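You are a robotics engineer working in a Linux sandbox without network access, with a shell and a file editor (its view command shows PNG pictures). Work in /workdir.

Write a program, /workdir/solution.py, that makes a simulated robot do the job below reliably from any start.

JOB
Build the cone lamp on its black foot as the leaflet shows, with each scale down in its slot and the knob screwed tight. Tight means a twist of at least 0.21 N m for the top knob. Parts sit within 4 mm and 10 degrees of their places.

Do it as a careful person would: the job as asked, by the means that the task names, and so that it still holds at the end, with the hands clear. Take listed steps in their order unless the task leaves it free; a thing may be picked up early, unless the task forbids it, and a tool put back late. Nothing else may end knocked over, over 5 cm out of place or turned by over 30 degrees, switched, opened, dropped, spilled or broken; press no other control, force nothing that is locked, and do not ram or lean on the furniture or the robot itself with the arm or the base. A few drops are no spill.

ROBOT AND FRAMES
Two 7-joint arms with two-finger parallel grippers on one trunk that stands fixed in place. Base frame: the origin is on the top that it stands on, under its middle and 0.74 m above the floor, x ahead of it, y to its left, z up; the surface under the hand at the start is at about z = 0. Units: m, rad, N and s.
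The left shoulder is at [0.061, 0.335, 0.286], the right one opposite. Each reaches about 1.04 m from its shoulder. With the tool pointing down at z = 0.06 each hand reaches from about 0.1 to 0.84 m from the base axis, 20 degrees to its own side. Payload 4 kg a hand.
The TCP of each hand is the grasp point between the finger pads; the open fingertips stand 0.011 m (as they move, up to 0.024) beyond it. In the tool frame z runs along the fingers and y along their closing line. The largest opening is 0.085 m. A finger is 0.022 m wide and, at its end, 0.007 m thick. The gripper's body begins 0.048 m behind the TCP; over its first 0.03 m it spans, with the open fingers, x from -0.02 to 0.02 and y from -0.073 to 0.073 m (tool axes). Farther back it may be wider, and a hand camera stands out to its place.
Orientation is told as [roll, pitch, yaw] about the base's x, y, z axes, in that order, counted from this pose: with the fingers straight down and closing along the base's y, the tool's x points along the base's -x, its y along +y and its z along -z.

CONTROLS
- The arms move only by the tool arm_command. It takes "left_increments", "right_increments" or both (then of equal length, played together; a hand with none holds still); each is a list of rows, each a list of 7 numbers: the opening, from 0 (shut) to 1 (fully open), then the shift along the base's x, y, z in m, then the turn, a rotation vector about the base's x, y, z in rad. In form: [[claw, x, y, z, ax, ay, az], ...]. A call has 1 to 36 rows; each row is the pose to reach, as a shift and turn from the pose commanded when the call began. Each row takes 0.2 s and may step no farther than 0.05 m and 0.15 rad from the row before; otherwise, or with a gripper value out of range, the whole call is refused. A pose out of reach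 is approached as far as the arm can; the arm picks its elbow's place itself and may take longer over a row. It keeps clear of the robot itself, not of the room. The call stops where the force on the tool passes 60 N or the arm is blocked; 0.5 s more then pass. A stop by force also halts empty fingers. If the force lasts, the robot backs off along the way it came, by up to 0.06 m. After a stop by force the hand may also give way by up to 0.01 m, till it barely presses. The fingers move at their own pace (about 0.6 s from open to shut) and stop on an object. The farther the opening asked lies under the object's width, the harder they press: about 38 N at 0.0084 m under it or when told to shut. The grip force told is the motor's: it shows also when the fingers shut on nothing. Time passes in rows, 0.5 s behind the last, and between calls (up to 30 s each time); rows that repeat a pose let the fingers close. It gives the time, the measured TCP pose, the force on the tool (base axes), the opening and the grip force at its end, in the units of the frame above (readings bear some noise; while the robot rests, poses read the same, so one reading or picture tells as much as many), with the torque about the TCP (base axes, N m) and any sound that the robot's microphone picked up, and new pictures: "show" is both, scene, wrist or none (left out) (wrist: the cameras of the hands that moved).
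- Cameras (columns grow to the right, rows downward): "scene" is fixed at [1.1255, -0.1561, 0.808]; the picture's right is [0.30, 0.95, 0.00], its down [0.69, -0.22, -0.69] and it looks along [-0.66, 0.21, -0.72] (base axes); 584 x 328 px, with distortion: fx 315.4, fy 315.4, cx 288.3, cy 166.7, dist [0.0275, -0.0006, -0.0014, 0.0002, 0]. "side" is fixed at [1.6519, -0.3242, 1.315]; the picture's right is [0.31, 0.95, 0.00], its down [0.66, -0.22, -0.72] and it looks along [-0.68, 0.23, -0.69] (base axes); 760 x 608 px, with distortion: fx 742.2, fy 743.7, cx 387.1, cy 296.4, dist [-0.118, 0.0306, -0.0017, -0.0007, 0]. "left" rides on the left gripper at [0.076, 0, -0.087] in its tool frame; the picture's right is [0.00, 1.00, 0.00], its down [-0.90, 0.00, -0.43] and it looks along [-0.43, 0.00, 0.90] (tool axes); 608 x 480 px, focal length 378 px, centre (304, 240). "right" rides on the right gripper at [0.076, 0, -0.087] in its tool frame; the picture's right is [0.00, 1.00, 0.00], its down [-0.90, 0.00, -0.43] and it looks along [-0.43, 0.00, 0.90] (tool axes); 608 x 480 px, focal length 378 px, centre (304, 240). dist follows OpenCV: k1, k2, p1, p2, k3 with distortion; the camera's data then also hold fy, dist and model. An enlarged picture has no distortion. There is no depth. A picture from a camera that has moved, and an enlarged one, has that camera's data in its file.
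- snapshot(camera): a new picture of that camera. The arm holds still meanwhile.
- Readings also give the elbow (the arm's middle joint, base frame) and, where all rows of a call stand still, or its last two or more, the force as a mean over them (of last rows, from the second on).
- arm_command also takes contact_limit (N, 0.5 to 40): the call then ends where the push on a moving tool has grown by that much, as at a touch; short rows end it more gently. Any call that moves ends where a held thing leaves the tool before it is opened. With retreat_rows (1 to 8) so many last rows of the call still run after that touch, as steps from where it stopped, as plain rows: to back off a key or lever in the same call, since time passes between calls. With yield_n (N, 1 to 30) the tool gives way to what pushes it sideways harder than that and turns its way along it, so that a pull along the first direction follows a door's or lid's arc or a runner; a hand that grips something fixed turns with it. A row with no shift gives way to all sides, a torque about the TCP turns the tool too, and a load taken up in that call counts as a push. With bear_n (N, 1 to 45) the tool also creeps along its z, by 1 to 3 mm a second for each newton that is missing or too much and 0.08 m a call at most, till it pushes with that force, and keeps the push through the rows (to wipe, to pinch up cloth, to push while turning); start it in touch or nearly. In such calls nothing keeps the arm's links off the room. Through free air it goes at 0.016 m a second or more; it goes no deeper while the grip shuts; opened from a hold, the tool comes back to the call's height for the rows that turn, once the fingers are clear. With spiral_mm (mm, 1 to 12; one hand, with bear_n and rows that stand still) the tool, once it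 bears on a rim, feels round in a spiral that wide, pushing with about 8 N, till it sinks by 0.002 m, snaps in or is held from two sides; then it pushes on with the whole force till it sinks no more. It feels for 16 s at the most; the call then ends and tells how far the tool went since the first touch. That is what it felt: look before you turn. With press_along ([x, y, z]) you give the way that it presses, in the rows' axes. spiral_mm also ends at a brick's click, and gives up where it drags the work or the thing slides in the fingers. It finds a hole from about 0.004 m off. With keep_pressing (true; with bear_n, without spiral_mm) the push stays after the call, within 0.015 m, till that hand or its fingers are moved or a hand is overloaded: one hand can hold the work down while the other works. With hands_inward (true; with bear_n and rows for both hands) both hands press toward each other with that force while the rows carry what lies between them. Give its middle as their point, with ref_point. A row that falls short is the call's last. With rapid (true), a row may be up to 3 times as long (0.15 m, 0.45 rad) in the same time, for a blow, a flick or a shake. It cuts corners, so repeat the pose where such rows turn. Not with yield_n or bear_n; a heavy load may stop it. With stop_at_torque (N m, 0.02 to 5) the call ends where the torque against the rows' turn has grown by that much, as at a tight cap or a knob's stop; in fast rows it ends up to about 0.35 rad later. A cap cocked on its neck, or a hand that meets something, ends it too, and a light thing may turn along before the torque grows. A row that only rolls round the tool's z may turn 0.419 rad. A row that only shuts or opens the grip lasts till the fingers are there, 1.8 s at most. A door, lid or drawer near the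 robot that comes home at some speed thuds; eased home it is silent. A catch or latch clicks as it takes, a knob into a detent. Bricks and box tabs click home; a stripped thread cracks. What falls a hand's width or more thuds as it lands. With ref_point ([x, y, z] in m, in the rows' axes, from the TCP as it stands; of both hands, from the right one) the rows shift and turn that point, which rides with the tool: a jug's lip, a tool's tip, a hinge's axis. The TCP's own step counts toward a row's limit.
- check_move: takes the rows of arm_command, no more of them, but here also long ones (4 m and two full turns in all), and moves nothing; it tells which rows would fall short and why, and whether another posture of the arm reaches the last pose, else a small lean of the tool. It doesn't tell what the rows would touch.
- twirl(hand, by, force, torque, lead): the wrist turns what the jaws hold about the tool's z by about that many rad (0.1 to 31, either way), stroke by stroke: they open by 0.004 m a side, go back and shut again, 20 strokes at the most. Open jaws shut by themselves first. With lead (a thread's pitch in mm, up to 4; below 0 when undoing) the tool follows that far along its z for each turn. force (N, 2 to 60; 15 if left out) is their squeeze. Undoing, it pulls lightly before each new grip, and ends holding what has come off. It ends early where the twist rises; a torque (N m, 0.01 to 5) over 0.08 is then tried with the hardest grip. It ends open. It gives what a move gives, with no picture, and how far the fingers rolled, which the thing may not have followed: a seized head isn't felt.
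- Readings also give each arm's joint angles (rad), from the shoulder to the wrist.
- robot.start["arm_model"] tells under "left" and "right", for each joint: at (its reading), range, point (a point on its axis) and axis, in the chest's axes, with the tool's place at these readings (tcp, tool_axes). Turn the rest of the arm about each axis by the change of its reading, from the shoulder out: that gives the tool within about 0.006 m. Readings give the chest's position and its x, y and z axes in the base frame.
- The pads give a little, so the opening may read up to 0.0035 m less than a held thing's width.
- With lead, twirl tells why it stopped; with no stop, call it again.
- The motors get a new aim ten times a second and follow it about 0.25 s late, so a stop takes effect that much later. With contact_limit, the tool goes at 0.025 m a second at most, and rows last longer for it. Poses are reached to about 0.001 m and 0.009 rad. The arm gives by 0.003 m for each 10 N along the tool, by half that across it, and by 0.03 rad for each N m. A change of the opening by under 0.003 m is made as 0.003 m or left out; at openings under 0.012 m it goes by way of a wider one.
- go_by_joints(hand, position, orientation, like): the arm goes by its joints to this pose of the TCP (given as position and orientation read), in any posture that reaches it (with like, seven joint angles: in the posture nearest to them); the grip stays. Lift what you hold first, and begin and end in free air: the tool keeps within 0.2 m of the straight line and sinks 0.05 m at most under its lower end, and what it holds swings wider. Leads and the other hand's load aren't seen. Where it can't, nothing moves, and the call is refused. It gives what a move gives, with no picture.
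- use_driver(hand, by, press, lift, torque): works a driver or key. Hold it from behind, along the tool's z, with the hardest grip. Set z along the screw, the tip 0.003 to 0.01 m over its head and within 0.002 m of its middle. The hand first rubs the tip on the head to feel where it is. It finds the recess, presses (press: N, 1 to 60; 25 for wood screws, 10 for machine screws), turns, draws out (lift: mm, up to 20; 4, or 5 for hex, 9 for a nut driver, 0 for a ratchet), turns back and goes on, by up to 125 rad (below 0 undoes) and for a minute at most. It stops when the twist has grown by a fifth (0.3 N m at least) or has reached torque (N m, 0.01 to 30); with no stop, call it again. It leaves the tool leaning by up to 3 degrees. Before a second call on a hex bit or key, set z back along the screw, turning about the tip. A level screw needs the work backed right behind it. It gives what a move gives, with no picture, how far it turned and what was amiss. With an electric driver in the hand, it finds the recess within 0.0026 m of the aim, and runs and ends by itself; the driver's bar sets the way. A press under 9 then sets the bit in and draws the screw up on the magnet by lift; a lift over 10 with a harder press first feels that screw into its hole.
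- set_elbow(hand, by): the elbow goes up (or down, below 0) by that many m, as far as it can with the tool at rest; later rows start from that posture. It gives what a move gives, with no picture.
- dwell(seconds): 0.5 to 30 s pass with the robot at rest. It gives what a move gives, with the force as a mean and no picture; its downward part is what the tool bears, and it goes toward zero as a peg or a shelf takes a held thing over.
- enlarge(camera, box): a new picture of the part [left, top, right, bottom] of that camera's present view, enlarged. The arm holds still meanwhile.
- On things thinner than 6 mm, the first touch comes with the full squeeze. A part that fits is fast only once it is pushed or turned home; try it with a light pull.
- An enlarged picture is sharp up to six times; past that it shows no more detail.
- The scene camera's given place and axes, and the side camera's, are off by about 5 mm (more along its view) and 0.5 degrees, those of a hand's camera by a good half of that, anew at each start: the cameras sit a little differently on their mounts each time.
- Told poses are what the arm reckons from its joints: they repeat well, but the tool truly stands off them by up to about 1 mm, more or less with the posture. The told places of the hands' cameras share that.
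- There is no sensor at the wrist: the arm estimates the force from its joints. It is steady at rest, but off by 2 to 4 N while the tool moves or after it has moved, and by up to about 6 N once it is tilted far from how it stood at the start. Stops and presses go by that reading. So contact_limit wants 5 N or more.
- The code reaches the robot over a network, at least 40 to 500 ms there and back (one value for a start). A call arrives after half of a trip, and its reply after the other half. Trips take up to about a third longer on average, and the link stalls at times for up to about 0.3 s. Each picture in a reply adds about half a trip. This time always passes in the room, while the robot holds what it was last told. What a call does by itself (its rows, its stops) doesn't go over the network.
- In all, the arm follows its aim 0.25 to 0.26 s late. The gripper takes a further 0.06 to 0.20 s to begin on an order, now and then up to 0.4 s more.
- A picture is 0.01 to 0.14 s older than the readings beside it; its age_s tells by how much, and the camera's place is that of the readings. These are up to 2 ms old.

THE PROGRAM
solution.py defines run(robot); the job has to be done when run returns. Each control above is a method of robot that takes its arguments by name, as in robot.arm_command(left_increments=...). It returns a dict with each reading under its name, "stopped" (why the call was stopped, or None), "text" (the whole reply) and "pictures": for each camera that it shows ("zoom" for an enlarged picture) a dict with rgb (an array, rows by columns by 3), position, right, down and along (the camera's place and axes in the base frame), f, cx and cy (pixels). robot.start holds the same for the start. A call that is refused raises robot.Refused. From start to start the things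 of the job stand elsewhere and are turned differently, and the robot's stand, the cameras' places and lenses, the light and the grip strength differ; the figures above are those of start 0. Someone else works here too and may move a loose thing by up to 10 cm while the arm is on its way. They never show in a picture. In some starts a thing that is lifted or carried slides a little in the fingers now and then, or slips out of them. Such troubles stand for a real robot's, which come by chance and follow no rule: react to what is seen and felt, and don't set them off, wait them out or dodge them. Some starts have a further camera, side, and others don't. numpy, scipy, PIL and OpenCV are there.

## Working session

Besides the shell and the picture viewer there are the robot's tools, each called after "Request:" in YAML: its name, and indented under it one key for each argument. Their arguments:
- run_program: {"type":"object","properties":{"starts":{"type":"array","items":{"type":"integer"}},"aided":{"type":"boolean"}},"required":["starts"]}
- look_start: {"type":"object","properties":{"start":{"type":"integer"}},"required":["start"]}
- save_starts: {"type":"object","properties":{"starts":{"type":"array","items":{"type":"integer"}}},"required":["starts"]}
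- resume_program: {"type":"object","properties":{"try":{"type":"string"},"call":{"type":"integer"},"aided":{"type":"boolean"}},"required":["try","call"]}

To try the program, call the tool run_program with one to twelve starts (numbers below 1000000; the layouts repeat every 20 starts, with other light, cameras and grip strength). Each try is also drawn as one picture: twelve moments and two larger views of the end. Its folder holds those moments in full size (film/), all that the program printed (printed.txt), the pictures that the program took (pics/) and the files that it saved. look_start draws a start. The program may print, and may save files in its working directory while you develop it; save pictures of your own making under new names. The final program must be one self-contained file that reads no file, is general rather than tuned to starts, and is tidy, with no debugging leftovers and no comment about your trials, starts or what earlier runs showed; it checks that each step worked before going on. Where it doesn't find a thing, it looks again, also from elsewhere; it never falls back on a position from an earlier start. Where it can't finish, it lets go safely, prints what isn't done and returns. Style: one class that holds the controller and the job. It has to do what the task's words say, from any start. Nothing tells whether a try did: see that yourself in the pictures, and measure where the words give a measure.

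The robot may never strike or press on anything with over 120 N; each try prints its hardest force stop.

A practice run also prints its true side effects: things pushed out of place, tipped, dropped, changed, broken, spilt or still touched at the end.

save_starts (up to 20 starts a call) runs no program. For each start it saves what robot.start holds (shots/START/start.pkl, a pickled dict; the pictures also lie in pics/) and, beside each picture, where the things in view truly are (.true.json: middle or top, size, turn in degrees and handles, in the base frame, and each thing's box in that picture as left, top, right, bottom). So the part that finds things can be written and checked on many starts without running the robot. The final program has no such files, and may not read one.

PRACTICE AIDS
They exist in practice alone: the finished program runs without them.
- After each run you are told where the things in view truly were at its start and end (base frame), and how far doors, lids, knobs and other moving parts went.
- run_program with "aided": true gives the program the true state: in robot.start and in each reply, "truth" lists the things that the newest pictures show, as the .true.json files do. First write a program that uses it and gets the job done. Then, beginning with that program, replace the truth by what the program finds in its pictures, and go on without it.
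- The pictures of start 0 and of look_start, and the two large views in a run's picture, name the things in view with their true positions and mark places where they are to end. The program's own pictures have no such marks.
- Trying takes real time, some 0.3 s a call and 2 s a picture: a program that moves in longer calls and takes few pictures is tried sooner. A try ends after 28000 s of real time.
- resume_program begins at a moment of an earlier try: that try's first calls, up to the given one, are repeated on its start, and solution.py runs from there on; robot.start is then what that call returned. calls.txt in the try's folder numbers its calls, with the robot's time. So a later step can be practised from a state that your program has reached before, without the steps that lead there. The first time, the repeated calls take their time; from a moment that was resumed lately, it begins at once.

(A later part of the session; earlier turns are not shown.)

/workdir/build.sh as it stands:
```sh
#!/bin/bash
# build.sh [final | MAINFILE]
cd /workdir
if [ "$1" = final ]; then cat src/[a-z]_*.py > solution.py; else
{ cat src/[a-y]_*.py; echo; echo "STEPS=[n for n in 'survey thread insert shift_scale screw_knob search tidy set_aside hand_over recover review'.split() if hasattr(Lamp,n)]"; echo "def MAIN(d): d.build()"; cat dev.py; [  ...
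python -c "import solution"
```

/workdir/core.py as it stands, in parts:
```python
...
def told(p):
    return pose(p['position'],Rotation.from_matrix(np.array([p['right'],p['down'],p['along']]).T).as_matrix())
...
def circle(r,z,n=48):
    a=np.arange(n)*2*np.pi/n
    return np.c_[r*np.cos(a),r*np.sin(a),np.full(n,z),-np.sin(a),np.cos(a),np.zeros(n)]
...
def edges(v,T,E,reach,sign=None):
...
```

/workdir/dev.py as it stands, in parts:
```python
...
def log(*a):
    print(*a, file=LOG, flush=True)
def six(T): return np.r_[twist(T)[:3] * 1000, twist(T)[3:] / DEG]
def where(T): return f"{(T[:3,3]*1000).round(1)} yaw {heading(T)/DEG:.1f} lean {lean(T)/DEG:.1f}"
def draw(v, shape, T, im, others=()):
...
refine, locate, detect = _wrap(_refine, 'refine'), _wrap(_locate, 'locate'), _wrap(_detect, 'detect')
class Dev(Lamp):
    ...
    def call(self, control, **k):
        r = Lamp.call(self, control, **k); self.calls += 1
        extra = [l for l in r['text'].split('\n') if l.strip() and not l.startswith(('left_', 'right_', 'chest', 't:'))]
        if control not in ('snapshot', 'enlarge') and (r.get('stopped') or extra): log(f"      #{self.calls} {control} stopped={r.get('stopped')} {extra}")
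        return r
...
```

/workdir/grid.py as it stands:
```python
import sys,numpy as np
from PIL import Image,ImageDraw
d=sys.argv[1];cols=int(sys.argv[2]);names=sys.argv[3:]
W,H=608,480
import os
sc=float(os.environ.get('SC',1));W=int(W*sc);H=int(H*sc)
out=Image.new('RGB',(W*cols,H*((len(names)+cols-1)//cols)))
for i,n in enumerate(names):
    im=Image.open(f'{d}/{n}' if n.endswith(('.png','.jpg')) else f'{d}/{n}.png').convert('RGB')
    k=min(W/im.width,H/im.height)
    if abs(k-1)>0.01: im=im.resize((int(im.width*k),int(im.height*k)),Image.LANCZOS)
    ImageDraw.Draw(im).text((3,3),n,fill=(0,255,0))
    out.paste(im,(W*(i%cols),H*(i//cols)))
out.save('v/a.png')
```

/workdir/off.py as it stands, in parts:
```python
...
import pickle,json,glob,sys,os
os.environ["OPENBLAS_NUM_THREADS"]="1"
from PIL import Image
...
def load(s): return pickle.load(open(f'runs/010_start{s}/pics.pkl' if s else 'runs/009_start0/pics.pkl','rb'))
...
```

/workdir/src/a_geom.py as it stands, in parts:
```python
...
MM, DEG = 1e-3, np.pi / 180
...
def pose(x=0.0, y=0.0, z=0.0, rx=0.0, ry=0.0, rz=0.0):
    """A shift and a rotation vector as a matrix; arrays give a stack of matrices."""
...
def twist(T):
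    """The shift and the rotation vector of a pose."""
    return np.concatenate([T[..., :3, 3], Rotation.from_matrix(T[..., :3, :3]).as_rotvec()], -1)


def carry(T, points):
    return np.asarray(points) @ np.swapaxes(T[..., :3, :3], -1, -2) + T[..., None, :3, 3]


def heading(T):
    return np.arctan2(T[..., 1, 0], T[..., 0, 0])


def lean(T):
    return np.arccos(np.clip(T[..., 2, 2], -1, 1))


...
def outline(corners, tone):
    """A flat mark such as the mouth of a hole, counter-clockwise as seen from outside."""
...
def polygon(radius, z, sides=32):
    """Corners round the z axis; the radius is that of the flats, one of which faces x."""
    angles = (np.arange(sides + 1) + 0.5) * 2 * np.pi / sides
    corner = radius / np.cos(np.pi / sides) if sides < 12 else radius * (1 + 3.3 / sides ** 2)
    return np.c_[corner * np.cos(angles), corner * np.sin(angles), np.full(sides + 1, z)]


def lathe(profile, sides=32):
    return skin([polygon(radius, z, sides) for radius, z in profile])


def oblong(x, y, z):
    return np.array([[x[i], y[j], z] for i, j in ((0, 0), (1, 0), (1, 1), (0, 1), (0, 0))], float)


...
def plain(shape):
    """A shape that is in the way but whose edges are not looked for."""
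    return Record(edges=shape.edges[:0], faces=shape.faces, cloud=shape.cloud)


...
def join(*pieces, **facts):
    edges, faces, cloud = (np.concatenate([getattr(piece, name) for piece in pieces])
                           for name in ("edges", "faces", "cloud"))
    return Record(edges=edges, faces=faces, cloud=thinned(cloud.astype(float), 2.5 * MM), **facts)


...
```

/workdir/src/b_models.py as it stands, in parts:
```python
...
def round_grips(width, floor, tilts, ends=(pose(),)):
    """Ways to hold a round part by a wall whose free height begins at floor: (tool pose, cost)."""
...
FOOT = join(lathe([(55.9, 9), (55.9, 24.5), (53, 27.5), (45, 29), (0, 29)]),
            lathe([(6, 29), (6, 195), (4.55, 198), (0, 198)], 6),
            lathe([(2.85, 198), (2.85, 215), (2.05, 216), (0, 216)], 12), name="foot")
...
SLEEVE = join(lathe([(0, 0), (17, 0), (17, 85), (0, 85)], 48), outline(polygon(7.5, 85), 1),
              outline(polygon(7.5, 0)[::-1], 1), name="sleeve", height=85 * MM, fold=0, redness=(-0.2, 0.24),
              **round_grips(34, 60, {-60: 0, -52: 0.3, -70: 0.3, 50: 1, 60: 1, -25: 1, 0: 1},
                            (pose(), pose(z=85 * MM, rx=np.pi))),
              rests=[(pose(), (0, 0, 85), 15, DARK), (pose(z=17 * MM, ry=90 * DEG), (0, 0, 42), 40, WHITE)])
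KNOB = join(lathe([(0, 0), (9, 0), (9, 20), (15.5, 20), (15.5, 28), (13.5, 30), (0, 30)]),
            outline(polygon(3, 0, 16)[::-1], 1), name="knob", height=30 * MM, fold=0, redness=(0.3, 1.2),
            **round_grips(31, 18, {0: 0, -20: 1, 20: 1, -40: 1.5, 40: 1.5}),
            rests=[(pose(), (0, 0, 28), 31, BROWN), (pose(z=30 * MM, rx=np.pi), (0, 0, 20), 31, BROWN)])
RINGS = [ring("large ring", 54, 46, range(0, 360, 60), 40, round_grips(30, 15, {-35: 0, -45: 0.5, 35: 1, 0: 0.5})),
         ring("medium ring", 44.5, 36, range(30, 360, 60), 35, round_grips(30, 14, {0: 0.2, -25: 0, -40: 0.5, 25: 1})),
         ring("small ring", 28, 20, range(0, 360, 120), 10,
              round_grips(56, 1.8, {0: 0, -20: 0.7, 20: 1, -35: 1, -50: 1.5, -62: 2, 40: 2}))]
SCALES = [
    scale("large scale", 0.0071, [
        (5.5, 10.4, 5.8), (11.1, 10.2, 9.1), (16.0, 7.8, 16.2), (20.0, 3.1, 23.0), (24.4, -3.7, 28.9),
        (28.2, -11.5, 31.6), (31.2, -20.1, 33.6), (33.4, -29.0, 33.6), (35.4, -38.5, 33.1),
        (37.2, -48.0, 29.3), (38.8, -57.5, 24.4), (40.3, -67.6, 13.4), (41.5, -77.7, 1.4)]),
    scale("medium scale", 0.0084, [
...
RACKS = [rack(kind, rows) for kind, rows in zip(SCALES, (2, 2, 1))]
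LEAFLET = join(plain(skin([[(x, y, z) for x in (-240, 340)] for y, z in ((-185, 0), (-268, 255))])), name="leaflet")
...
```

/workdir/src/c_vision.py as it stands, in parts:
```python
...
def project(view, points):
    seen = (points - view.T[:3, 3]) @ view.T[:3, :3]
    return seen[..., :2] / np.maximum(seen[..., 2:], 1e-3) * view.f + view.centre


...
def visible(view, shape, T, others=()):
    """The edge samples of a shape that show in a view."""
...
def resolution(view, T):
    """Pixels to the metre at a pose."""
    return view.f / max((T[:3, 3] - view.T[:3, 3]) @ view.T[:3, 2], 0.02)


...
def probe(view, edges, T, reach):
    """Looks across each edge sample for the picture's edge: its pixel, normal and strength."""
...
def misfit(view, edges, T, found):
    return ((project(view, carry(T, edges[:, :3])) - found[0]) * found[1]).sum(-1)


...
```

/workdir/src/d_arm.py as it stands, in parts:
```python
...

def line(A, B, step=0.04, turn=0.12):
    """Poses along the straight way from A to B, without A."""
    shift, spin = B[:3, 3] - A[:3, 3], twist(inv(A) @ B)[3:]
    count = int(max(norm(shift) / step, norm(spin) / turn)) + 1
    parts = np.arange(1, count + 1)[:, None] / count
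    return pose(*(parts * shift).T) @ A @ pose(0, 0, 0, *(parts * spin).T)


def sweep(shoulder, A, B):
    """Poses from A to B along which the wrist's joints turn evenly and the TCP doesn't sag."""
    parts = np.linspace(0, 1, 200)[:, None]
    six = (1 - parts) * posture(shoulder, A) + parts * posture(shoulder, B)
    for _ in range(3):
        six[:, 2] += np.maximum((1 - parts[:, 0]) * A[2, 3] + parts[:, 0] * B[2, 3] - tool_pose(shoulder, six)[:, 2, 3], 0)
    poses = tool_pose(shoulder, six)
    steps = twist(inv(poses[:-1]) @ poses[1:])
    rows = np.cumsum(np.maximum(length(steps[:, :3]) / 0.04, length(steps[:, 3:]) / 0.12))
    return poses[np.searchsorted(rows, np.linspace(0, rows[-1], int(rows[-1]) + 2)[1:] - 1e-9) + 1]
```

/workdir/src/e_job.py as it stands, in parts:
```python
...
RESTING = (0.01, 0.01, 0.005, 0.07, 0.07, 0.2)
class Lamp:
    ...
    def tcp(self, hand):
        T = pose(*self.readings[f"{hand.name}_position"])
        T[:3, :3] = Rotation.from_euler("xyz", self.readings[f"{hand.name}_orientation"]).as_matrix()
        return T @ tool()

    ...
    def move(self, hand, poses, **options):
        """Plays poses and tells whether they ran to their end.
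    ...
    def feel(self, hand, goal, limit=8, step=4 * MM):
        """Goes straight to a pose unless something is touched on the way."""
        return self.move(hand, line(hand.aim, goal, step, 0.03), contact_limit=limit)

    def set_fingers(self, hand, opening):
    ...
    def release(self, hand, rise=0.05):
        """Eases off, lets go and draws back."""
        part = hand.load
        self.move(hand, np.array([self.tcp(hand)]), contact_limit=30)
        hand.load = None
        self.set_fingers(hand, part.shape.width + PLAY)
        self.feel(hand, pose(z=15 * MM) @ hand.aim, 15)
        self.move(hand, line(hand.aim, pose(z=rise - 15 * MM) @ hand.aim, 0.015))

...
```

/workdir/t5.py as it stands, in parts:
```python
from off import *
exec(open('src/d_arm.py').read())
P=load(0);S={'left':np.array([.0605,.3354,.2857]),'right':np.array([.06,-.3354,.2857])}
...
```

```bash
cd /workdir && cat runs/011_start0/log.txt | cut -c1-260
```

```text
survey  #0 t=0 cpu=0
      #1 arm_command stopped=None ["right joints allow a turn about the tool's z of: [5.934, -1.396]"]
      #2 arm_command stopped=None ["right joints allow a turn about the tool's z of: [4.538, -1.745]"]
      #3 arm_command stopped=None ["right joints allow a turn about the tool's z of: [3.491, -2.618]"]
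      #4 arm_command stopped=None ["left joints allow a turn about the tool's z of: [0.524, -5.934]"]
      #5 arm_command stopped=None ["left joints allow a turn about the tool's z of: [2.094, -5.411]"]
      #6 arm_command stopped=None ["left joints allow a turn about the tool's z of: [4.712, -4.189]"]
      #8 arm_command stopped=None ["left joints allow a turn about the tool's z of: [4.712, -4.189]"]
      #9 arm_command stopped=None ["left joints allow a turn about the tool's z of: [3.665, -3.316]"]
      #11 arm_command stopped=None ["left joints allow a turn about the tool's z of: [3.665, -3.316]"]
      #12 arm_command stopped=None ["left joints allow a turn about the tool's z of: [2.793, -3.491]"]
      #13 arm_command stopped=None ["right joints allow a turn about the tool's z of: [3.491, -2.618]"]
      #14 arm_command stopped=None ["right joints allow a turn about the tool's z of: [3.142, -3.665]"]
    detect foot v3 [438.5 -27.9  -3.6] yaw -0.0 lean 0.0 share 0.60 n 507
      #16 arm_command stopped=None ["right joints allow a turn about the tool's z of: [3.142, -3.665]"]
      #17 arm_command stopped=None ["right joints allow a turn about the tool's z of: [3.142, -2.793]"]
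      #19 arm_command stopped=None ["right joints allow a turn about the tool's z of: [3.142, -2.793]"]
      #20 arm_command stopped=None ["right joints allow a turn about the tool's z of: [5.236, -2.269]"]
      #22 arm_command stopped=None ["right joints allow a turn about the tool's z of: [5.236, -2.269]"]
      #23 arm_command stopped=None ["right joints allow a turn about the tool's z of: [3.316, -4.014]"]
      #25 arm_command stopped=None ["right joints allow a turn about the tool's z of: [3.316, -4.014]"]
      #26 arm_command stopped=None ["right joints allow a turn about the tool's z of: [2.618, -5.236]"]
      #28 arm_command stopped=None ["right joints allow a turn about the tool's z of: [2.618, -5.236]"]
      #29 arm_command stopped=None ["right joints allow a turn about the tool's z of: [0.873, -5.934]"]
  cal right mount [ 2.6  1.9  3.7  6.4  3.9 -3.1] post [437.2 -28.    0. ] yaw -15.0 lean 0.0
      #31 arm_command stopped=None ["right joints allow a turn about the tool's z of: [0.873, -5.934]"]
      #32 arm_command stopped=None ["right joints allow a turn about the tool's z of: [2.094, -4.887]"]
      #33 arm_command stopped=None ["right joints allow a turn about the tool's z of: [3.142, -2.793]"]
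      #35 arm_command stopped=None ["right joints allow a turn about the tool's z of: [3.142, -2.793]"]
      #36 arm_command stopped=None ["right joints allow a turn about the tool's z of: [3.491, -2.618]"]
      #37 arm_command stopped=None ["left joints allow a turn about the tool's z of: [2.793, -3.491]"]
      #38 arm_command stopped=None ["left joints allow a turn about the tool's z of: [3.84, -2.967]"]
      #40 arm_command stopped=None ["left joints allow a turn about the tool's z of: [3.84, -2.967]"]
      #41 arm_command stopped=None ["left joints allow a turn about the tool's z of: [2.094, -5.061]"]
      #43 arm_command stopped=None ["left joints allow a turn about the tool's z of: [2.094, -5.061]"]
      #44 arm_command stopped=None ["left joints allow a turn about the tool's z of: [4.014, -3.142]"]
      #46 arm_command stopped=None ["left joints allow a turn about the tool's z of: [4.014, -3.142]"]
      #47 arm_command stopped=None ["left joints allow a turn about the tool's z of: [5.236, -1.222]"]
      #49 arm_command stopped=None ["left joints allow a turn about the tool's z of: [5.236, -1.222]"]
      #50 arm_command stopped=None ["left joints allow a turn about the tool's z of: [5.76, -0.698]"]
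  cal left mount [ 0.3  0.1 -4.5 -1.8 -2.   0. ] post [438.  -27.7   0. ] yaw -15.0 lean 0.0
      #52 arm_command stopped=None ["left joints allow a turn about the tool's z of: [5.76, -0.698]"]
      #53 arm_command stopped=None ["left joints allow a turn about the tool's z of: [4.887, -1.92]"]
      #54 arm_command stopped=None ["left joints allow a turn about the tool's z of: [3.84, -2.967]"]
    detect rack of large scales v15 [ 695.5 -229.3  101.2] yaw 135.1 lean 0.2 share 0.70 n 988
    refine rack of large scales v15 [ 0.1 -0.   0.1 -0.   0.1  0. ] share 0.69 n 994
    refine rack of large scales v15 [-0.1  0.2 -0.3 -0.   0.  -0.1] share 0.49 n 920
    refine rack of large scales v15 [ 0.3 -0.1  0.5 -0.1  0.1  0. ] share 0.53 n 857
    detect rack of medium scales v15 [165.3 159.7 102.5] yaw 135.0 lean 0.1 share 0.67 n 666
    refine rack of medium scales v15 [-0.1 -0.   0.1 -0.  -0.1 -0. ] share 0.67 n 666
    refine rack of medium scales v15 [ 0.1  0.1 -0.1  0.  -0.1  0.1] share 0.82 n 838
    refine rack of medium scales v15 [ 0.4 -0.3  0.4 -0.  -0.  -0.3] share 0.52 n 447
    detect rack of small scales v15 [331.5 135.  102.8] yaw -45.0 lean 0.3 share 0.77 n 1201
    refine rack of small scales v15 [ 0.1 -0.   0.1 -0.1  0.1  0. ] share 0.77 n 1203
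    refine rack of small scales v15 [ 0.1  0.1  0.2 -0.1  0.1  0.1] share 0.60 n 1007
    refine rack of small scales v15 [ 0.1  0.   0.1 -0.   0.1 -0. ] share 0.56 n 1199
    detect large ring v15 [619.3 -76.3  15. ] yaw 21.0 lean 2.0 share 0.60 n 1714
    detect medium ring v15 [ 480.7 -193.3   12.5] yaw 55.3 lean 2.6 share 0.65 n 1721
    detect small ring v15 [544.  147.3  10.9] yaw 101.7 lean 4.1 share 0.78 n 1009
    detect sleeve v15 [451.7  88.7   9.5] yaw 3.8 lean 0.2 share 0.81 n 640
    detect knob v15 [ 393.1 -108.2   12.5] yaw 7.1 lean 4.7 share 0.73 n 234
thread sleeve #55 t=100 cpu=12
   plan sleeve at [451.7  88.7   9.5] yaw 3.8 lean 0.2: right cost 1.1 tool lean 60 lift [ 0.  0. 45.] posture [ 0.9  1.6 -2.3] -> [ 0.8  1.5 -2.5]
      #56 arm_command stopped=None ["left joints allow a turn about the tool's z of: [3.84, -2.967]"]
      #57 arm_command stopped=None ["left joints allow a turn about the tool's z of: [2.793, -3.491]"]
      #58 arm_command stopped=None ["right joints allow a turn about the tool's z of: [3.491, -2.618]"]
      #59 arm_command stopped=None ["right joints allow a turn about the tool's z of: [4.887, -2.793]"]
      #60 arm_command stopped=None ["right joints allow a turn about the tool's z of: [5.411, -1.571]"]
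    locate sleeve v16 [ 0.6 -1.5  1.   0.   0.3  0.9] share 0.92 n 156
      #62 arm_command stopped=None ["right joints allow a turn about the tool's z of: [5.411, -1.571]"]
      #63 arm_command stopped=None ["right joints allow a turn about the tool's z of: [5.411, -1.571]"]
    feel #63 True off [-0.2 -0.4 -0.3] F [0.  0.5 3.5] M [-7.4 -3.9  0.4]
      #64 arm_command stopped=None ["right joints allow a turn about the tool's z of: [5.411, -1.571]"]
    grip True w 33.6 f 32.5 F [-0.1  0.1  3.9]
      #65 arm_command stopped=None ["right joints allow a turn about the tool's z of: [5.411, -1.571]"]
    feel #65 True off [-0.4 -0.5 -0.1] F [-0.7 -0.7 -0.1] M [-3.4 -1.8 -0.3]
      #66 arm_command stopped=None ["right joints allow a turn about the tool's z of: [5.411, -1.571]"]
      #67 arm_command stopped=None ["right joints allow a turn about the tool's z of: [5.236, -1.745]"]
      #68 arm_command stopped=None ["right joints allow a turn about the tool's z of: [5.411, -2.094]"]
    refine held v17 [-0.  -1.1  0.2 -0.1 -0.2 -0.2] share 0.86 n 155
    locate held v17 [ 2.4 -1.3  5.1  0.  18.   0.5] share 0.65 n 142
      #70 arm_command stopped=None ["right joints allow a turn about the tool's z of: [5.411, -2.094]"]
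      #71 arm_command stopped=None ["right joints allow a turn about the tool's z of: [5.411, -2.094]"]
    feel #71 True off [ 0.1 -0.4 -0. ] F [-1.6 -1.3  2.4] M [-6.  -5.3 -2.1]
      #72 arm_command stopped=None ["right joints allow a turn about the tool's z of: [5.585, -1.92]"]
      #73 arm_command stopped=None ["right joints allow a turn about the tool's z of: [5.76, -1.745]"]
    feel #73 True off [ 0.5 -0.7  0.8] F [ 2.7 -0.7  2.3] M [-6.7 -2.6  1.3]
      #74 arm_command stopped=None ["right joints allow a turn about the tool's z of: [5.76, -1.745]"]
    feel #74 True off [ 0.4 -0.4  3.6] F [ 2.4 -1.7  6.8] M [-4.9 -1.3  2.9]
      #75 arm_command stopped=None ["right joints allow a turn about the tool's z of: [5.76, -1.745]"]
      #76 arm_command stopped=None ["right joints allow a turn about the tool's z of: [5.76, -1.745]"]
      #77 arm_command stopped=None ["right joints allow a turn about the tool's z of: [5.76, -1.745]"]
    feel #77 True off [0.2 0.1 0.3] F [-1.2 -1.3 -0.2] M [-2.7 -1.6 -0.2]
      #78 arm_command stopped=None ["right joints allow a turn about the tool's z of: [5.76, -1.92]"]
thread large ring #78 t=156 cpu=13
   plan large ring at [619.3 -76.3  15. ] yaw 21.0 lean 2.0: right cost 0.3 tool lean 34 lift [ 0.  0. 45.] posture [ 0.8  0.9 -2.1] -> [ 0.7  1.1 -2.2]
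      #79 arm_command stopped=None ["right joints allow a turn about the tool's z of: [5.411, -2.094]"]
      #80 arm_command stopped=None ["right joints allow a turn about the tool's z of: [5.236, -2.269]"]
    locate large ring v18 [ 1.3 -0.8  2.1  0.8  1.9  0.3] share 0.64 n 278
      #82 arm_command stopped=None ["right joints allow a turn about the tool's z of: [5.236, -2.094]"]
      #83 arm_command stopped=None ["right joints allow a turn about the tool's z of: [5.236, -2.094]"]
    feel #83 True off [-0.4 -0.4 -0.1] F [-1.6 -0.2  1.5] M [-3.5 -0.3  0.1]
      #84 arm_command stopped=None ["right joints allow a turn about the tool's z of: [5.236, -2.094]"]
    grip True w 28.8 f 32.4 F [-1.7 -0.9  2.2]
      #85 arm_command stopped=None ["right joints allow a turn about the tool's z of: [5.236, -2.094]"]
    feel #85 True off [-0.2  0.3  0.1] F [-1.9 -1.2 -2.3] M [-2.2 -1.5 -0.8]
      #86 arm_command stopped=None ["right joints allow a turn about the tool's z of: [5.236, -2.094]"]
      #87 arm_command stopped=None ["right joints allow a turn about the tool's z of: [4.887, -2.094]"]
      #88 arm_command stopped=None ["right joints allow a turn about the tool's z of: [5.236, -2.443]"]
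    refine held v19 [-1.  -0.1  1.  -0.1  0.1  0.3] share 0.58 n 279
    locate held v19 [-1.  -0.1  1.  -0.1  0.2  0.3] share 0.57 n 279
      #90 arm_command stopped=None ["right joints allow a turn about the tool's z of: [5.411, -2.443]"]
      #91 arm_command stopped=stopped in row 5 (right hand): the force on the tool changed by as much as was asked; the commanded pose now lies on the row's line, as far along as the tool got ["right joints allow a turn about the tool's z of: [5.411, -2.443]",
    feel #91 False off [ 0.7 -0.1  8.6] F [0.4 0.5 2.6] M [-3.6  0.2  0.9]
      #92 arm_command stopped=None ["right joints allow a turn about the tool's z of: [5.411, -2.443]"]
    feel #92 True off [-0.2  0.   1.6] F [1.6 0.  4.5] M [-3.7 -0.4  0.8]
      #93 arm_command stopped=None ["right joints allow a turn about the tool's z of: [5.411, -2.443]"]
      #94 arm_command stopped=stopped in row 4 (right hand): the force on the tool changed by as much as was asked; the commanded pose now lies on the row's line, as far along as the tool got ["right joints allow a turn about the tool's z of: [5.411, -2.443]",
    feel #94 False off [-0.4 -0.8  8.7] F [0.5 0.2 2.6] M [-3.7  0.1  0.9]
      #95 arm_command stopped=None ["right joints allow a turn about the tool's z of: [5.411, -2.443]"]
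    feel #95 True off [0.1 0.2 1.6] F [-1.2 -1.7  4.7] M [-4.7  0.9  0.9]
      #96 arm_command stopped=None ["right joints allow a turn about the tool's z of: [5.411, -2.443]"]
      #97 arm_command stopped=stopped in row 5 (right hand): the force on the tool changed by as much as was asked; the commanded pose now lies on the row's line, as far along as the tool got ["right joints allow a turn about the tool's z of: [5.411, -2.443]",
    feel #97 False off [1.  0.5 8.6] F [ 2.2 -0.3  1.9] M [-3.3 -0.6  1.1]
      #98 arm_command stopped=None ["right joints allow a turn about the tool's z of: [5.411, -2.443]"]
    feel #98 True off [0.3 0.2 1.6] F [ 2.8 -0.7  4.4] M [-4.3 -2.   0.8]
      #99 arm_command stopped=None ["right joints allow a turn about the tool's z of: [5.411, -2.443]"]
      #100 arm_command stopped=stopped in row 6 (right hand): the force on the tool changed by as much as was asked; the commanded pose now lies on the row's line, as far along as the tool got ["right joints allow a turn about the tool's z of: [5.411, -2.443]"
    feel #100 False off [ 1.  -0.8  9.2] F [ 1.8 -1.   1.5] M [-3.5 -1.5  0.9]
      #101 arm_command stopped=None ["right joints allow a turn about the tool's z of: [5.411, -2.443]"]
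    feel #101 True off [0.  0.4 2.3] F [ 1.9 -3.5  5.1] M [-4.2 -1.8  0.5]
      #102 arm_command stopped=None ["right joints allow a turn about the tool's z of: [5.411, -2.443]"]
      #103 arm_command stopped=stopped in row 5 (right hand): the force on the tool changed by as much as was asked; the commanded pose now lies on the row's line, as far along as the tool got ["right joints allow a turn about the tool's z of: [5.411, -2.443]"
    feel #103 False off [-0.3  1.   8.7] F [ 1.7 -1.   0.8] M [-2.2 -0.9  0.8]
      #104 arm_command stopped=None ["right joints allow a turn about the tool's z of: [5.411, -2.443]"]
    feel #104 True off [-0.2  0.   1.7] F [ 3.4 -1.3  2.3] M [-2.  -1.5  0.8]
      #105 arm_command stopped=None ["right joints allow a turn about the tool's z of: [5.411, -2.443]"]
      #106 arm_command stopped=stopped in row 5 (right hand): the force on the tool changed by as much as was asked; the commanded pose now lies on the row's line, as far along as the tool got ["right joints allow a turn about the tool's z of: [5.411, -2.443]"
    feel #106 False off [ 0.1 -0.8  8.7] F [ 2.4 -2.   1.9] M [-3.3 -1.1  1.7]
      #107 arm_command stopped=None ["right joints allow a turn about the tool's z of: [5.411, -2.443]"]
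    feel #107 True off [-0.1  0.2  1.7] F [ 2.6 -3.4  4.2] M [-4.2 -1.7  1.8]
      #108 arm_command stopped=None ["right joints allow a turn about the tool's z of: [5.411, -2.443]"]
      #109 arm_command stopped=stopped in row 5 (right hand): the force on the tool changed by as much as was asked; the commanded pose now lies on the row's line, as far along as the tool got ["right joints allow a turn about the tool's z of: [5.411, -2.443]"
    feel #109 False off [-0.5  2.   9. ] F [1.6 2.2 1.5] M [-2.8 -0.5  2.1]
      #110 arm_command stopped=None ["right joints allow a turn about the tool's z of: [5.411, -2.443]"]
    feel #110 True off [0.2 0.1 1.9] F [3.  2.  4.6] M [-2.7 -1.2  2. ]
      #111 arm_command stopped=None ["right joints allow a turn about the tool's z of: [5.411, -2.443]"]
      #112 arm_command stopped=stopped in row 5 (right hand): the force on the tool changed by as much as was asked; the commanded pose now lies on the row's line, as far along as the tool got ["right joints allow a turn about the tool's z of: [5.411, -2.443]"
    feel #112 False off [-1.4  0.9  8.4] F [-1.1  1.9  1.2] M [-1.1  0.7  1.1]
      #113 arm_command stopped=None ["right joints allow a turn about the tool's z of: [5.411, -2.443]"]
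    feel #113 True off [ 0.1 -0.4  1.4] F [-1.6  2.   2.8] M [-0.8  1.4  1.4]
      #114 arm_command stopped=None ["right joints allow a turn about the tool's z of: [5.411, -2.443]"]
      #115 arm_command stopped=stopped in row 5 (right hand): the force on the tool changed by as much as was asked; the commanded pose now lies on the row's line, as far along as the tool got ["right joints allow a turn about the tool's z of: [5.411, -2.443]"
    feel #115 False off [1.7 0.  8.9] F [0.5 3.  1.7] M [-1.4  0.6  1.6]
      #116 arm_command stopped=None ["right joints allow a turn about the tool's z of: [5.411, -2.443]"]
    feel #116 True off [ 0.  -0.1  1.9] F [0.6 4.2 4.2] M [-0.6  0.4  1.4]
Traceback (most recent call last):
  File "solution.py", line 1093, in run
    try: MAIN(d)
         ~~~~^^^
  File "solution.py", line 1019, in MAIN
    def MAIN(d): d.build()
                 ~~~~~~~^^
  File "solution.py", line 1011, in build
    self.thread(ring, height)
    ~~~~~~~~~~~^^^^^^^^^^^^^^
  File "solution.py", line 1086, in g
    return getattr(Lamp, name)(self, *a, **k)
           ~~~~~~~~~~~~~~~~~~~^^^^^^^^^^^^^^^
  File "solution.py", line 938, in thread
    self.lower(hand, goal, HEX_TOP - height, 25)
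    ~~~~~~~~~~^^^^^^^^^^^^^^^^^^^^^^^^^^^^^^^^^^
  File "solution.py", line 924, in lower
    raise RuntimeError(f"the {part.shape.name} doesn't go in")
RuntimeError: the large ring doesn't go in

end #116 t=212 cpu=14
```

```bash
cd /workdir && python - <<'EOF'
s=open('dev.py').read()
s=s.replace("not l.startswith(('left_', 'right_', 'chest', 't:'))]","not l.startswith(('left_', 'right_', 'chest', 't:', 'left joints', 'right joints', 'stopped in row'))]")
s=s.replace("""log(f"      #{self.calls} {control} stopped={r.get('stopped')} {extra}")""","""log(f"      #{self.calls} {control} {(r.get('stopped') or '').replace('the force on the tool changed by as much as was asked; the commanded pose now lies on the row'+chr(39)+'s line, as far along as the tool got','touch')} {extra}")""")
open('dev.py','w').write(s)
EOF
grep '#91 arm' runs/011_start0/log.txt | cut -c240-; python grid.py runs/011_start0 2 v18.jpg v19.jpg v16.jpg v17.jpg; python -c "
from PIL import Image
print(Image.open('/workdir/runs/011_start0/v18.jpg').size)"
```

```text
of: [5.411, -2.443]", "stopped in row 5 (right hand): the force on the tool changed by as much as was asked; the commanded pose now lies on the row's line, as far along as the tool got"]
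(608, 480)
```

View /workdir/v/a.png

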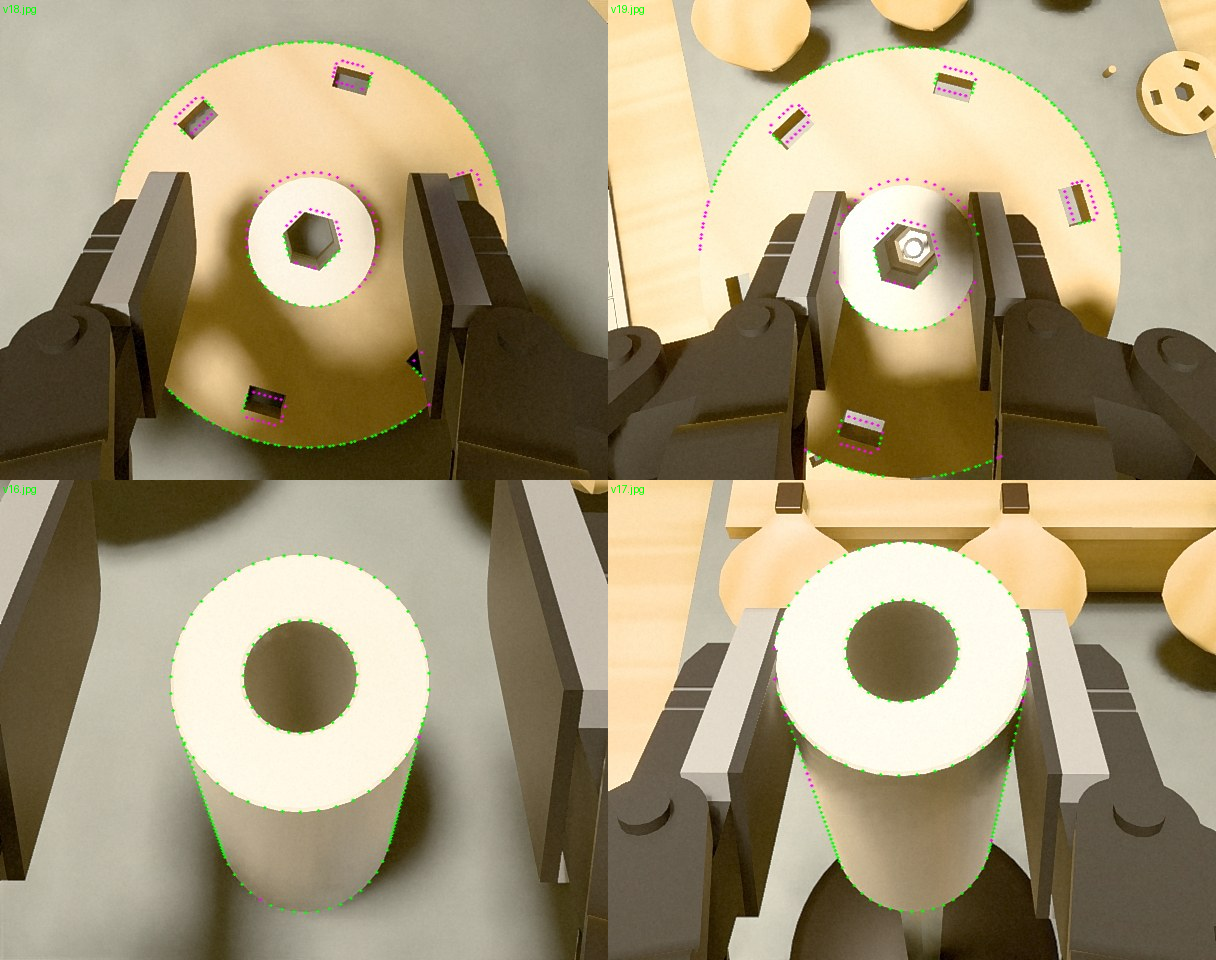

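```bash
cd /workdir && cat > vo.py <<'EOF'
"""offline access to the views that dev.py saved"""
import os
os.environ["OPENBLAS_NUM_THREADS"]="1"
import pickle,glob,sys
from PIL import Image
exec(compile(''.join(open(f).read() for f in sorted(glob.glob('/workdir/src/[a-e]_*.py'))),'src','exec'))
np.set_printoptions(precision=2,suppress=True,linewidth=200);cv2.setNumThreads(1)
SHAPES={s.name:s for s in(FOOT,SLEEVE,KNOB,*RINGS,*SCALES,LEAFLET,RACKS[0].board)}
def V(run,n):
    d=pickle.load(open(glob.glob(f'/workdir/runs/{run}*')[0]+f'/v{n}.pkl','rb'));v=Record(**d);v.slopes={}
    v.root=cv2.GaussianBlur(np.sqrt(v.rgb.astype(np.float32)+8),(0,0),0.8);return v
def six(T): return np.r_[twist(T)[:3]*1000,twist(T)[3:]/DEG]
def where(T): return f"{(T[:3,3]*1000).round(1)} yaw {heading(T)/DEG:.1f} lean {lean(T)/DEG:.1f}"
def draw(v,shape,T,im=None,gain=1.4,others=(),r=14):
    if im is None: im=(255*(v.rgb/255.)**(1/gain)).astype(np.uint8)
    E=visible(v,shape,T,others)
    if len(E)<1: return im
    f=probe(v,E,T,2);e=misfit(v,E,T,f);ok=(np.abs(e)<1.2)&(f[2]>.3)
    for u,o in zip(project(v,carry(T,E[:,:3])),ok): cv2.circle(im,(int(u[0]*16),int(u[1]*16)),r,(0,255,0) if o else (255,0,255),-1,cv2.LINE_AA,4)
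    return im
def sheet(ims,cols=3,w=608,h=480,names=None):
    out=np.zeros((h*((len(ims)+cols-1)//cols),w*cols,3),np.uint8)
    for i,im in enumerate(ims):
        k=min(w/im.shape[1],h/im.shape[0]);im=cv2.resize(im,None,fx=k,fy=k,interpolation=cv2.INTER_AREA)[:h,:w].copy()
        if names: cv2.putText(im,str(names[i]),(3,14),0,.45,(0,255,255),1,cv2.LINE_AA)
        out[h*(i//cols):h*(i//cols)+im.shape[0],w*(i%cols):w*(i%cols)+im.shape[1]]=im
    Image.fromarray(out).save('/workdir/v/a.png')
def fitparams(make,p0,views,Ts,free,reach=(2,1,.6,.4),others=()):
    """make(p)->shape with the same number of edges; Ts one per view or a single one; free: indices of pose coords"""
    p=np.array(p0,float);n=len(p);one=not isinstance(Ts,list);Ts=[Ts] if one else Ts
    for r in reach:
        S=make(p);dE=[]
        for i in range(n):
            q=p.copy();q[i]+=1e-4;dE.append((make(q).edges-S.edges)/1e-4)
        dE=np.array(dE);obs=[]
        S.edges=np.c_[S.edges,np.arange(len(S.edges))]
        for k,v in enumerate(views):
            T=Ts[0 if one else k];E=visible(v,S,T,others)
            if len(E)<8: continue
            idx=E[:,13].astype(int);E=E[:,:13];f=probe(v,E,T,max(2,r*MM*resolution(v,T)));obs.append((v,0 if one else k,idx,f))
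        def P(x,k):
            s=np.zeros(6);s[free]=x[n+k*len(free):n+(k+1)*len(free)]*1e-3;return Ts[k]@pose(*s)
        def res(x):
            E=S.edges[:,:13]+np.tensordot(x[:n],dE,1)
            return np.concatenate([misfit(v,E[idx],P(x,k),f)*f[2]/np.sqrt(f[2]**2+.5) for v,k,idx,f in obs]+[x[:n]*.05])
        x=least_squares(res,np.zeros(n+len(free)*len(Ts)),loss='cauchy',f_scale=.7).x;p+=x[:n];Ts=[P(x,k) for k in range(len(Ts))]
    return p,(Ts[0] if one else Ts)
EOF
cat > t6.py <<'EOF'
from vo import *
def mk(angles,hub):
    def f(p):
        slots=pose(rz=np.array(angles)*DEG)@pose(x=p[1]*MM,z=p[3]*MM)
        mouths=[outline(carry(s,oblong((-3.2,3.2),(-5.2,5.2),0)*MM)/MM,1) for s in slots]
        b=[plain(lathe([(0,0),(p[0],0),(p[0],10),(0,10)])),outline(polygon(6.2,p[4] if hub else p[3],6),1),outline(polygon(p[0],p[3],200),0)]
        if hub:b+=[plain(lathe([(15,10),(15,p[4]),(0,p[4])])),outline(polygon(p[2],p[4],60),-1)]
        return join(*b,*mouths)
    return f
v=V('011',18);T=pose(.6215,-.077,.009,rz=21*DEG)
mR=pose(*np.array([2.6,1.9,3.7,6.4,3.9,-3.1])*1e-3);mL=pose(*np.array([0.3,0.1,-4.5,-1.8,-2.,0])*1e-3)
ov=[V('011',n) for n in(1,2,3,9,15)]
for o in ov:o.T=o.told@(mR if o.hand=='right' else mL)
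ims=[]
f=mk(range(0,360,60),1);p,T=fitparams(f,[57,46,15,10,40],ov+[v,v,v],T,[0,1,5]);print(p,where(T));ims.append(draw(v,f(p),T))
f=mk(range(30,360,60),1);p,T=fitparams(f,[47,36,15,10,35],ov,pose(.4815,-.194,.009,rz=55*DEG),[0,1,5]);print(p,where(T))
f=mk(range(0,360,120),0);p,T=fitparams(f,[29,20,15,10,10],ov,pose(.545,.146,.009,rz=102*DEG),[0,1,5]);print(p,where(T))
for v in (V('011',18),V('011',19)):
    f=mk(range(0,360,60),1);T=dict(v.things)['large ring']@pose(z=-.007);T=refine(f([57,46,15,10,40]),T,[v],RESTING,.004).T
    p,T=fitparams(lambda p:f([p[0],46,p[1],10,p[2]]),[57,15,40],[v],T,[0,1,2,3,4,5]);print(p,where(T));ims.append(draw(v,f([p[0],46,p[1],10,p[2]]),T))
sheet(ims,3)
EOF
python t6.py
```

```text
[56.34 46.28 15.09 10.21 41.23] [620.9 -76.9   9. ] yaw 21.0 lean 0.0
[46.06 36.01 15.21 11.59 36.36] [ 480.5 -193.6    9. ] yaw 54.9 lean 0.0
[29.07 20.01 15.   11.13 10.  ] [544.1 147.1   9. ] yaw 101.8 lean 0.0
[56.01 15.23 38.2 ] [620.9 -76.9  10.4] yaw 21.0 lean 0.4
[56.04 15.16 39.25] [437.  -28.7 221. ] yaw 44.9 lean 0.8
```

View /workdir/v/a.png

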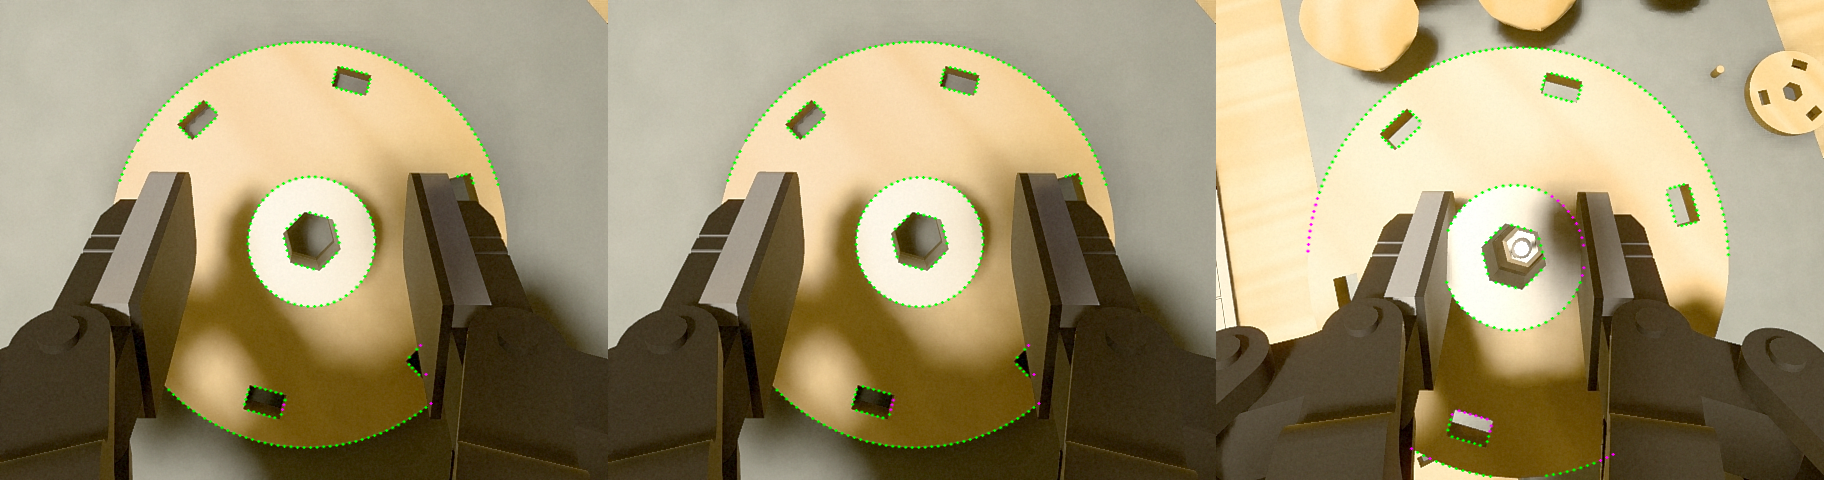

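```bash
cd /workdir && python - <<'EOF'
p='src/b_models.py';s=open(p).read()
s=s.replace('"large ring", 54,','"large ring", 56,').replace('"medium ring", 44.5,','"medium ring", 46,').replace('"small ring", 28,','"small ring", 29,').replace("round_grips(56,","round_grips(58,")
open(p,'w').write(s)
p='src/e_job.py';s=open(p).read()
s=s.replace('''        return self.move(hand, line(hand.aim, goal, step, 0.03), contact_limit=limit)
''','''        start, trust, way = hand.aim, hand.trust, goal[:3, 3] - hand.aim[:3, 3]
        arrived = self.move(hand, line(start, goal, step, 0.03), contact_limit=limit)
        if not arrived and "row's line" in (self.readings["stopped"] or ""):
            part = (hand.aim[:3, 3] - start[:3, 3]) @ way / max(way @ way, 1e-9)
            hand.aim, hand.trust = between(start, goal, np.clip(part, 0, 1)), trust
        return arrived
''')
s=s.replace("        self.move(hand, np.array([self.tcp(hand)]), contact_limit=30)\n","        self.feel(hand, pose(z=self.tcp(hand)[2, 3] - hand.aim[2, 3]) @ hand.aim, 30)\n")
open(p,'w').write(s)
p='src/d_arm.py';s=open(p).read()
a=s.index("def line(");b=s.index("def sweep(")
s=s[:a]+'''def between(A, B, part):
    """The pose, or the poses, that part of the straight way from A to B."""
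    shift, spin = (np.multiply.outer(v, part) for v in (B[:3, 3] - A[:3, 3], twist(inv(A) @ B)[3:]))
    return pose(*shift) @ A @ pose(0, 0, 0, *spin)


def line(A, B, step=0.04, turn=0.12):
    """Poses along the straight way from A to B, without A."""
    change = twist(inv(A) @ B)
    count = int(max(norm(change[:3]) / step, norm(change[3:]) / turn)) + 1
    return between(A, B, np.arange(1, count + 1) / count)


'''+s[b:]
open(p,'w').write(s)
EOF
./build.sh
```

```text
(no output)
```

Request:
run_program:
  starts: [0]

```text
start 0: the program ran to its end; ended at 248 s after 134 calls; force stops 0; side effects: lamp large ring is still touched; picture: runs/012_start0/film.png
truly, at the start (base frame, m): light sleeve middle [0.453, 0.088, 0.052], turned -139.0 degrees; large lamp ring middle [0.622, -0.077, 0.029], turned 141.0 degrees; large veneer scale middle [0.743, -0.135, 0.069], turned 135.0 degrees; large veneer scale middle [0.673, -0.206, 0.069], turned 135.0 degrees; large veneer scale middle [0.602, -0.277, 0.069], turned 135.0 degrees; large veneer scale middle [0.791, -0.183, 0.069], turned -45.0 degrees; large veneer scale middle [0.72, -0.253, 0.069], turned -45.0 degrees; large veneer scale middle [0.65, -0.324, 0.069], turned -45.0 degrees; medium lamp ring middle [0.482, -0.194, 0.027], turned -125.0 degrees; medium veneer scale middle [0.28, 0.328, 0.078], turned 135.0 degrees; medium veneer scale middle [0.209, 0.258, 0.078], turned 135.0 degrees; medium veneer scale middle [0.138, 0.187, 0.078], turned 135.0 degrees; medium veneer scale middle [0.335, 0.273, 0.078], turned -45.0 degrees; medium veneer scale middle [0.265, 0.202, 0.078], turned -45.0 degrees; medium veneer scale middle [0.194, 0.131, 0.078], turned -45.0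 degrees; small lamp ring middle [0.545, 0.146, 0.014], turned -18.0 degrees
truly, at the end (base frame, m): light sleeve middle [0.438, -0.028, 0.072], turned -149.0 degrees; large lamp ring middle [0.436, -0.028, 0.224], turned 165.0 degrees; large veneer scale middle [0.743, -0.135, 0.069], turned 135.0 degrees; large veneer scale middle [0.673, -0.206, 0.069], turned 135.0 degrees; large veneer scale middle [0.602, -0.277, 0.069], turned 135.0 degrees; large veneer scale middle [0.791, -0.183, 0.069], turned -45.0 degrees; large veneer scale middle [0.72, -0.253, 0.069], turned -45.0 degrees; large veneer scale middle [0.65, -0.324, 0.069], turned -45.0 degrees; medium lamp ring middle [0.482, -0.194, 0.027], turned -125.0 degrees; medium veneer scale middle [0.28, 0.328, 0.078], turned 135.0 degrees; medium veneer scale middle [0.209, 0.258, 0.078], turned 135.0 degrees; medium veneer scale middle [0.138, 0.187, 0.078], turned 135.0 degrees; medium veneer scale middle [0.335, 0.273, 0.078], turned -45.0 degrees; medium veneer scale middle [0.265, 0.202, 0.078], turned -45.0 degrees; medium veneer scale middle [0.194, 0.131, 0.078], turned -45.0 degrees; small lamp ring middle [0.545, 0.147, 0.014], turned -18.0 degrees
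EXC RuntimeError: the large ring doesn't go in
```

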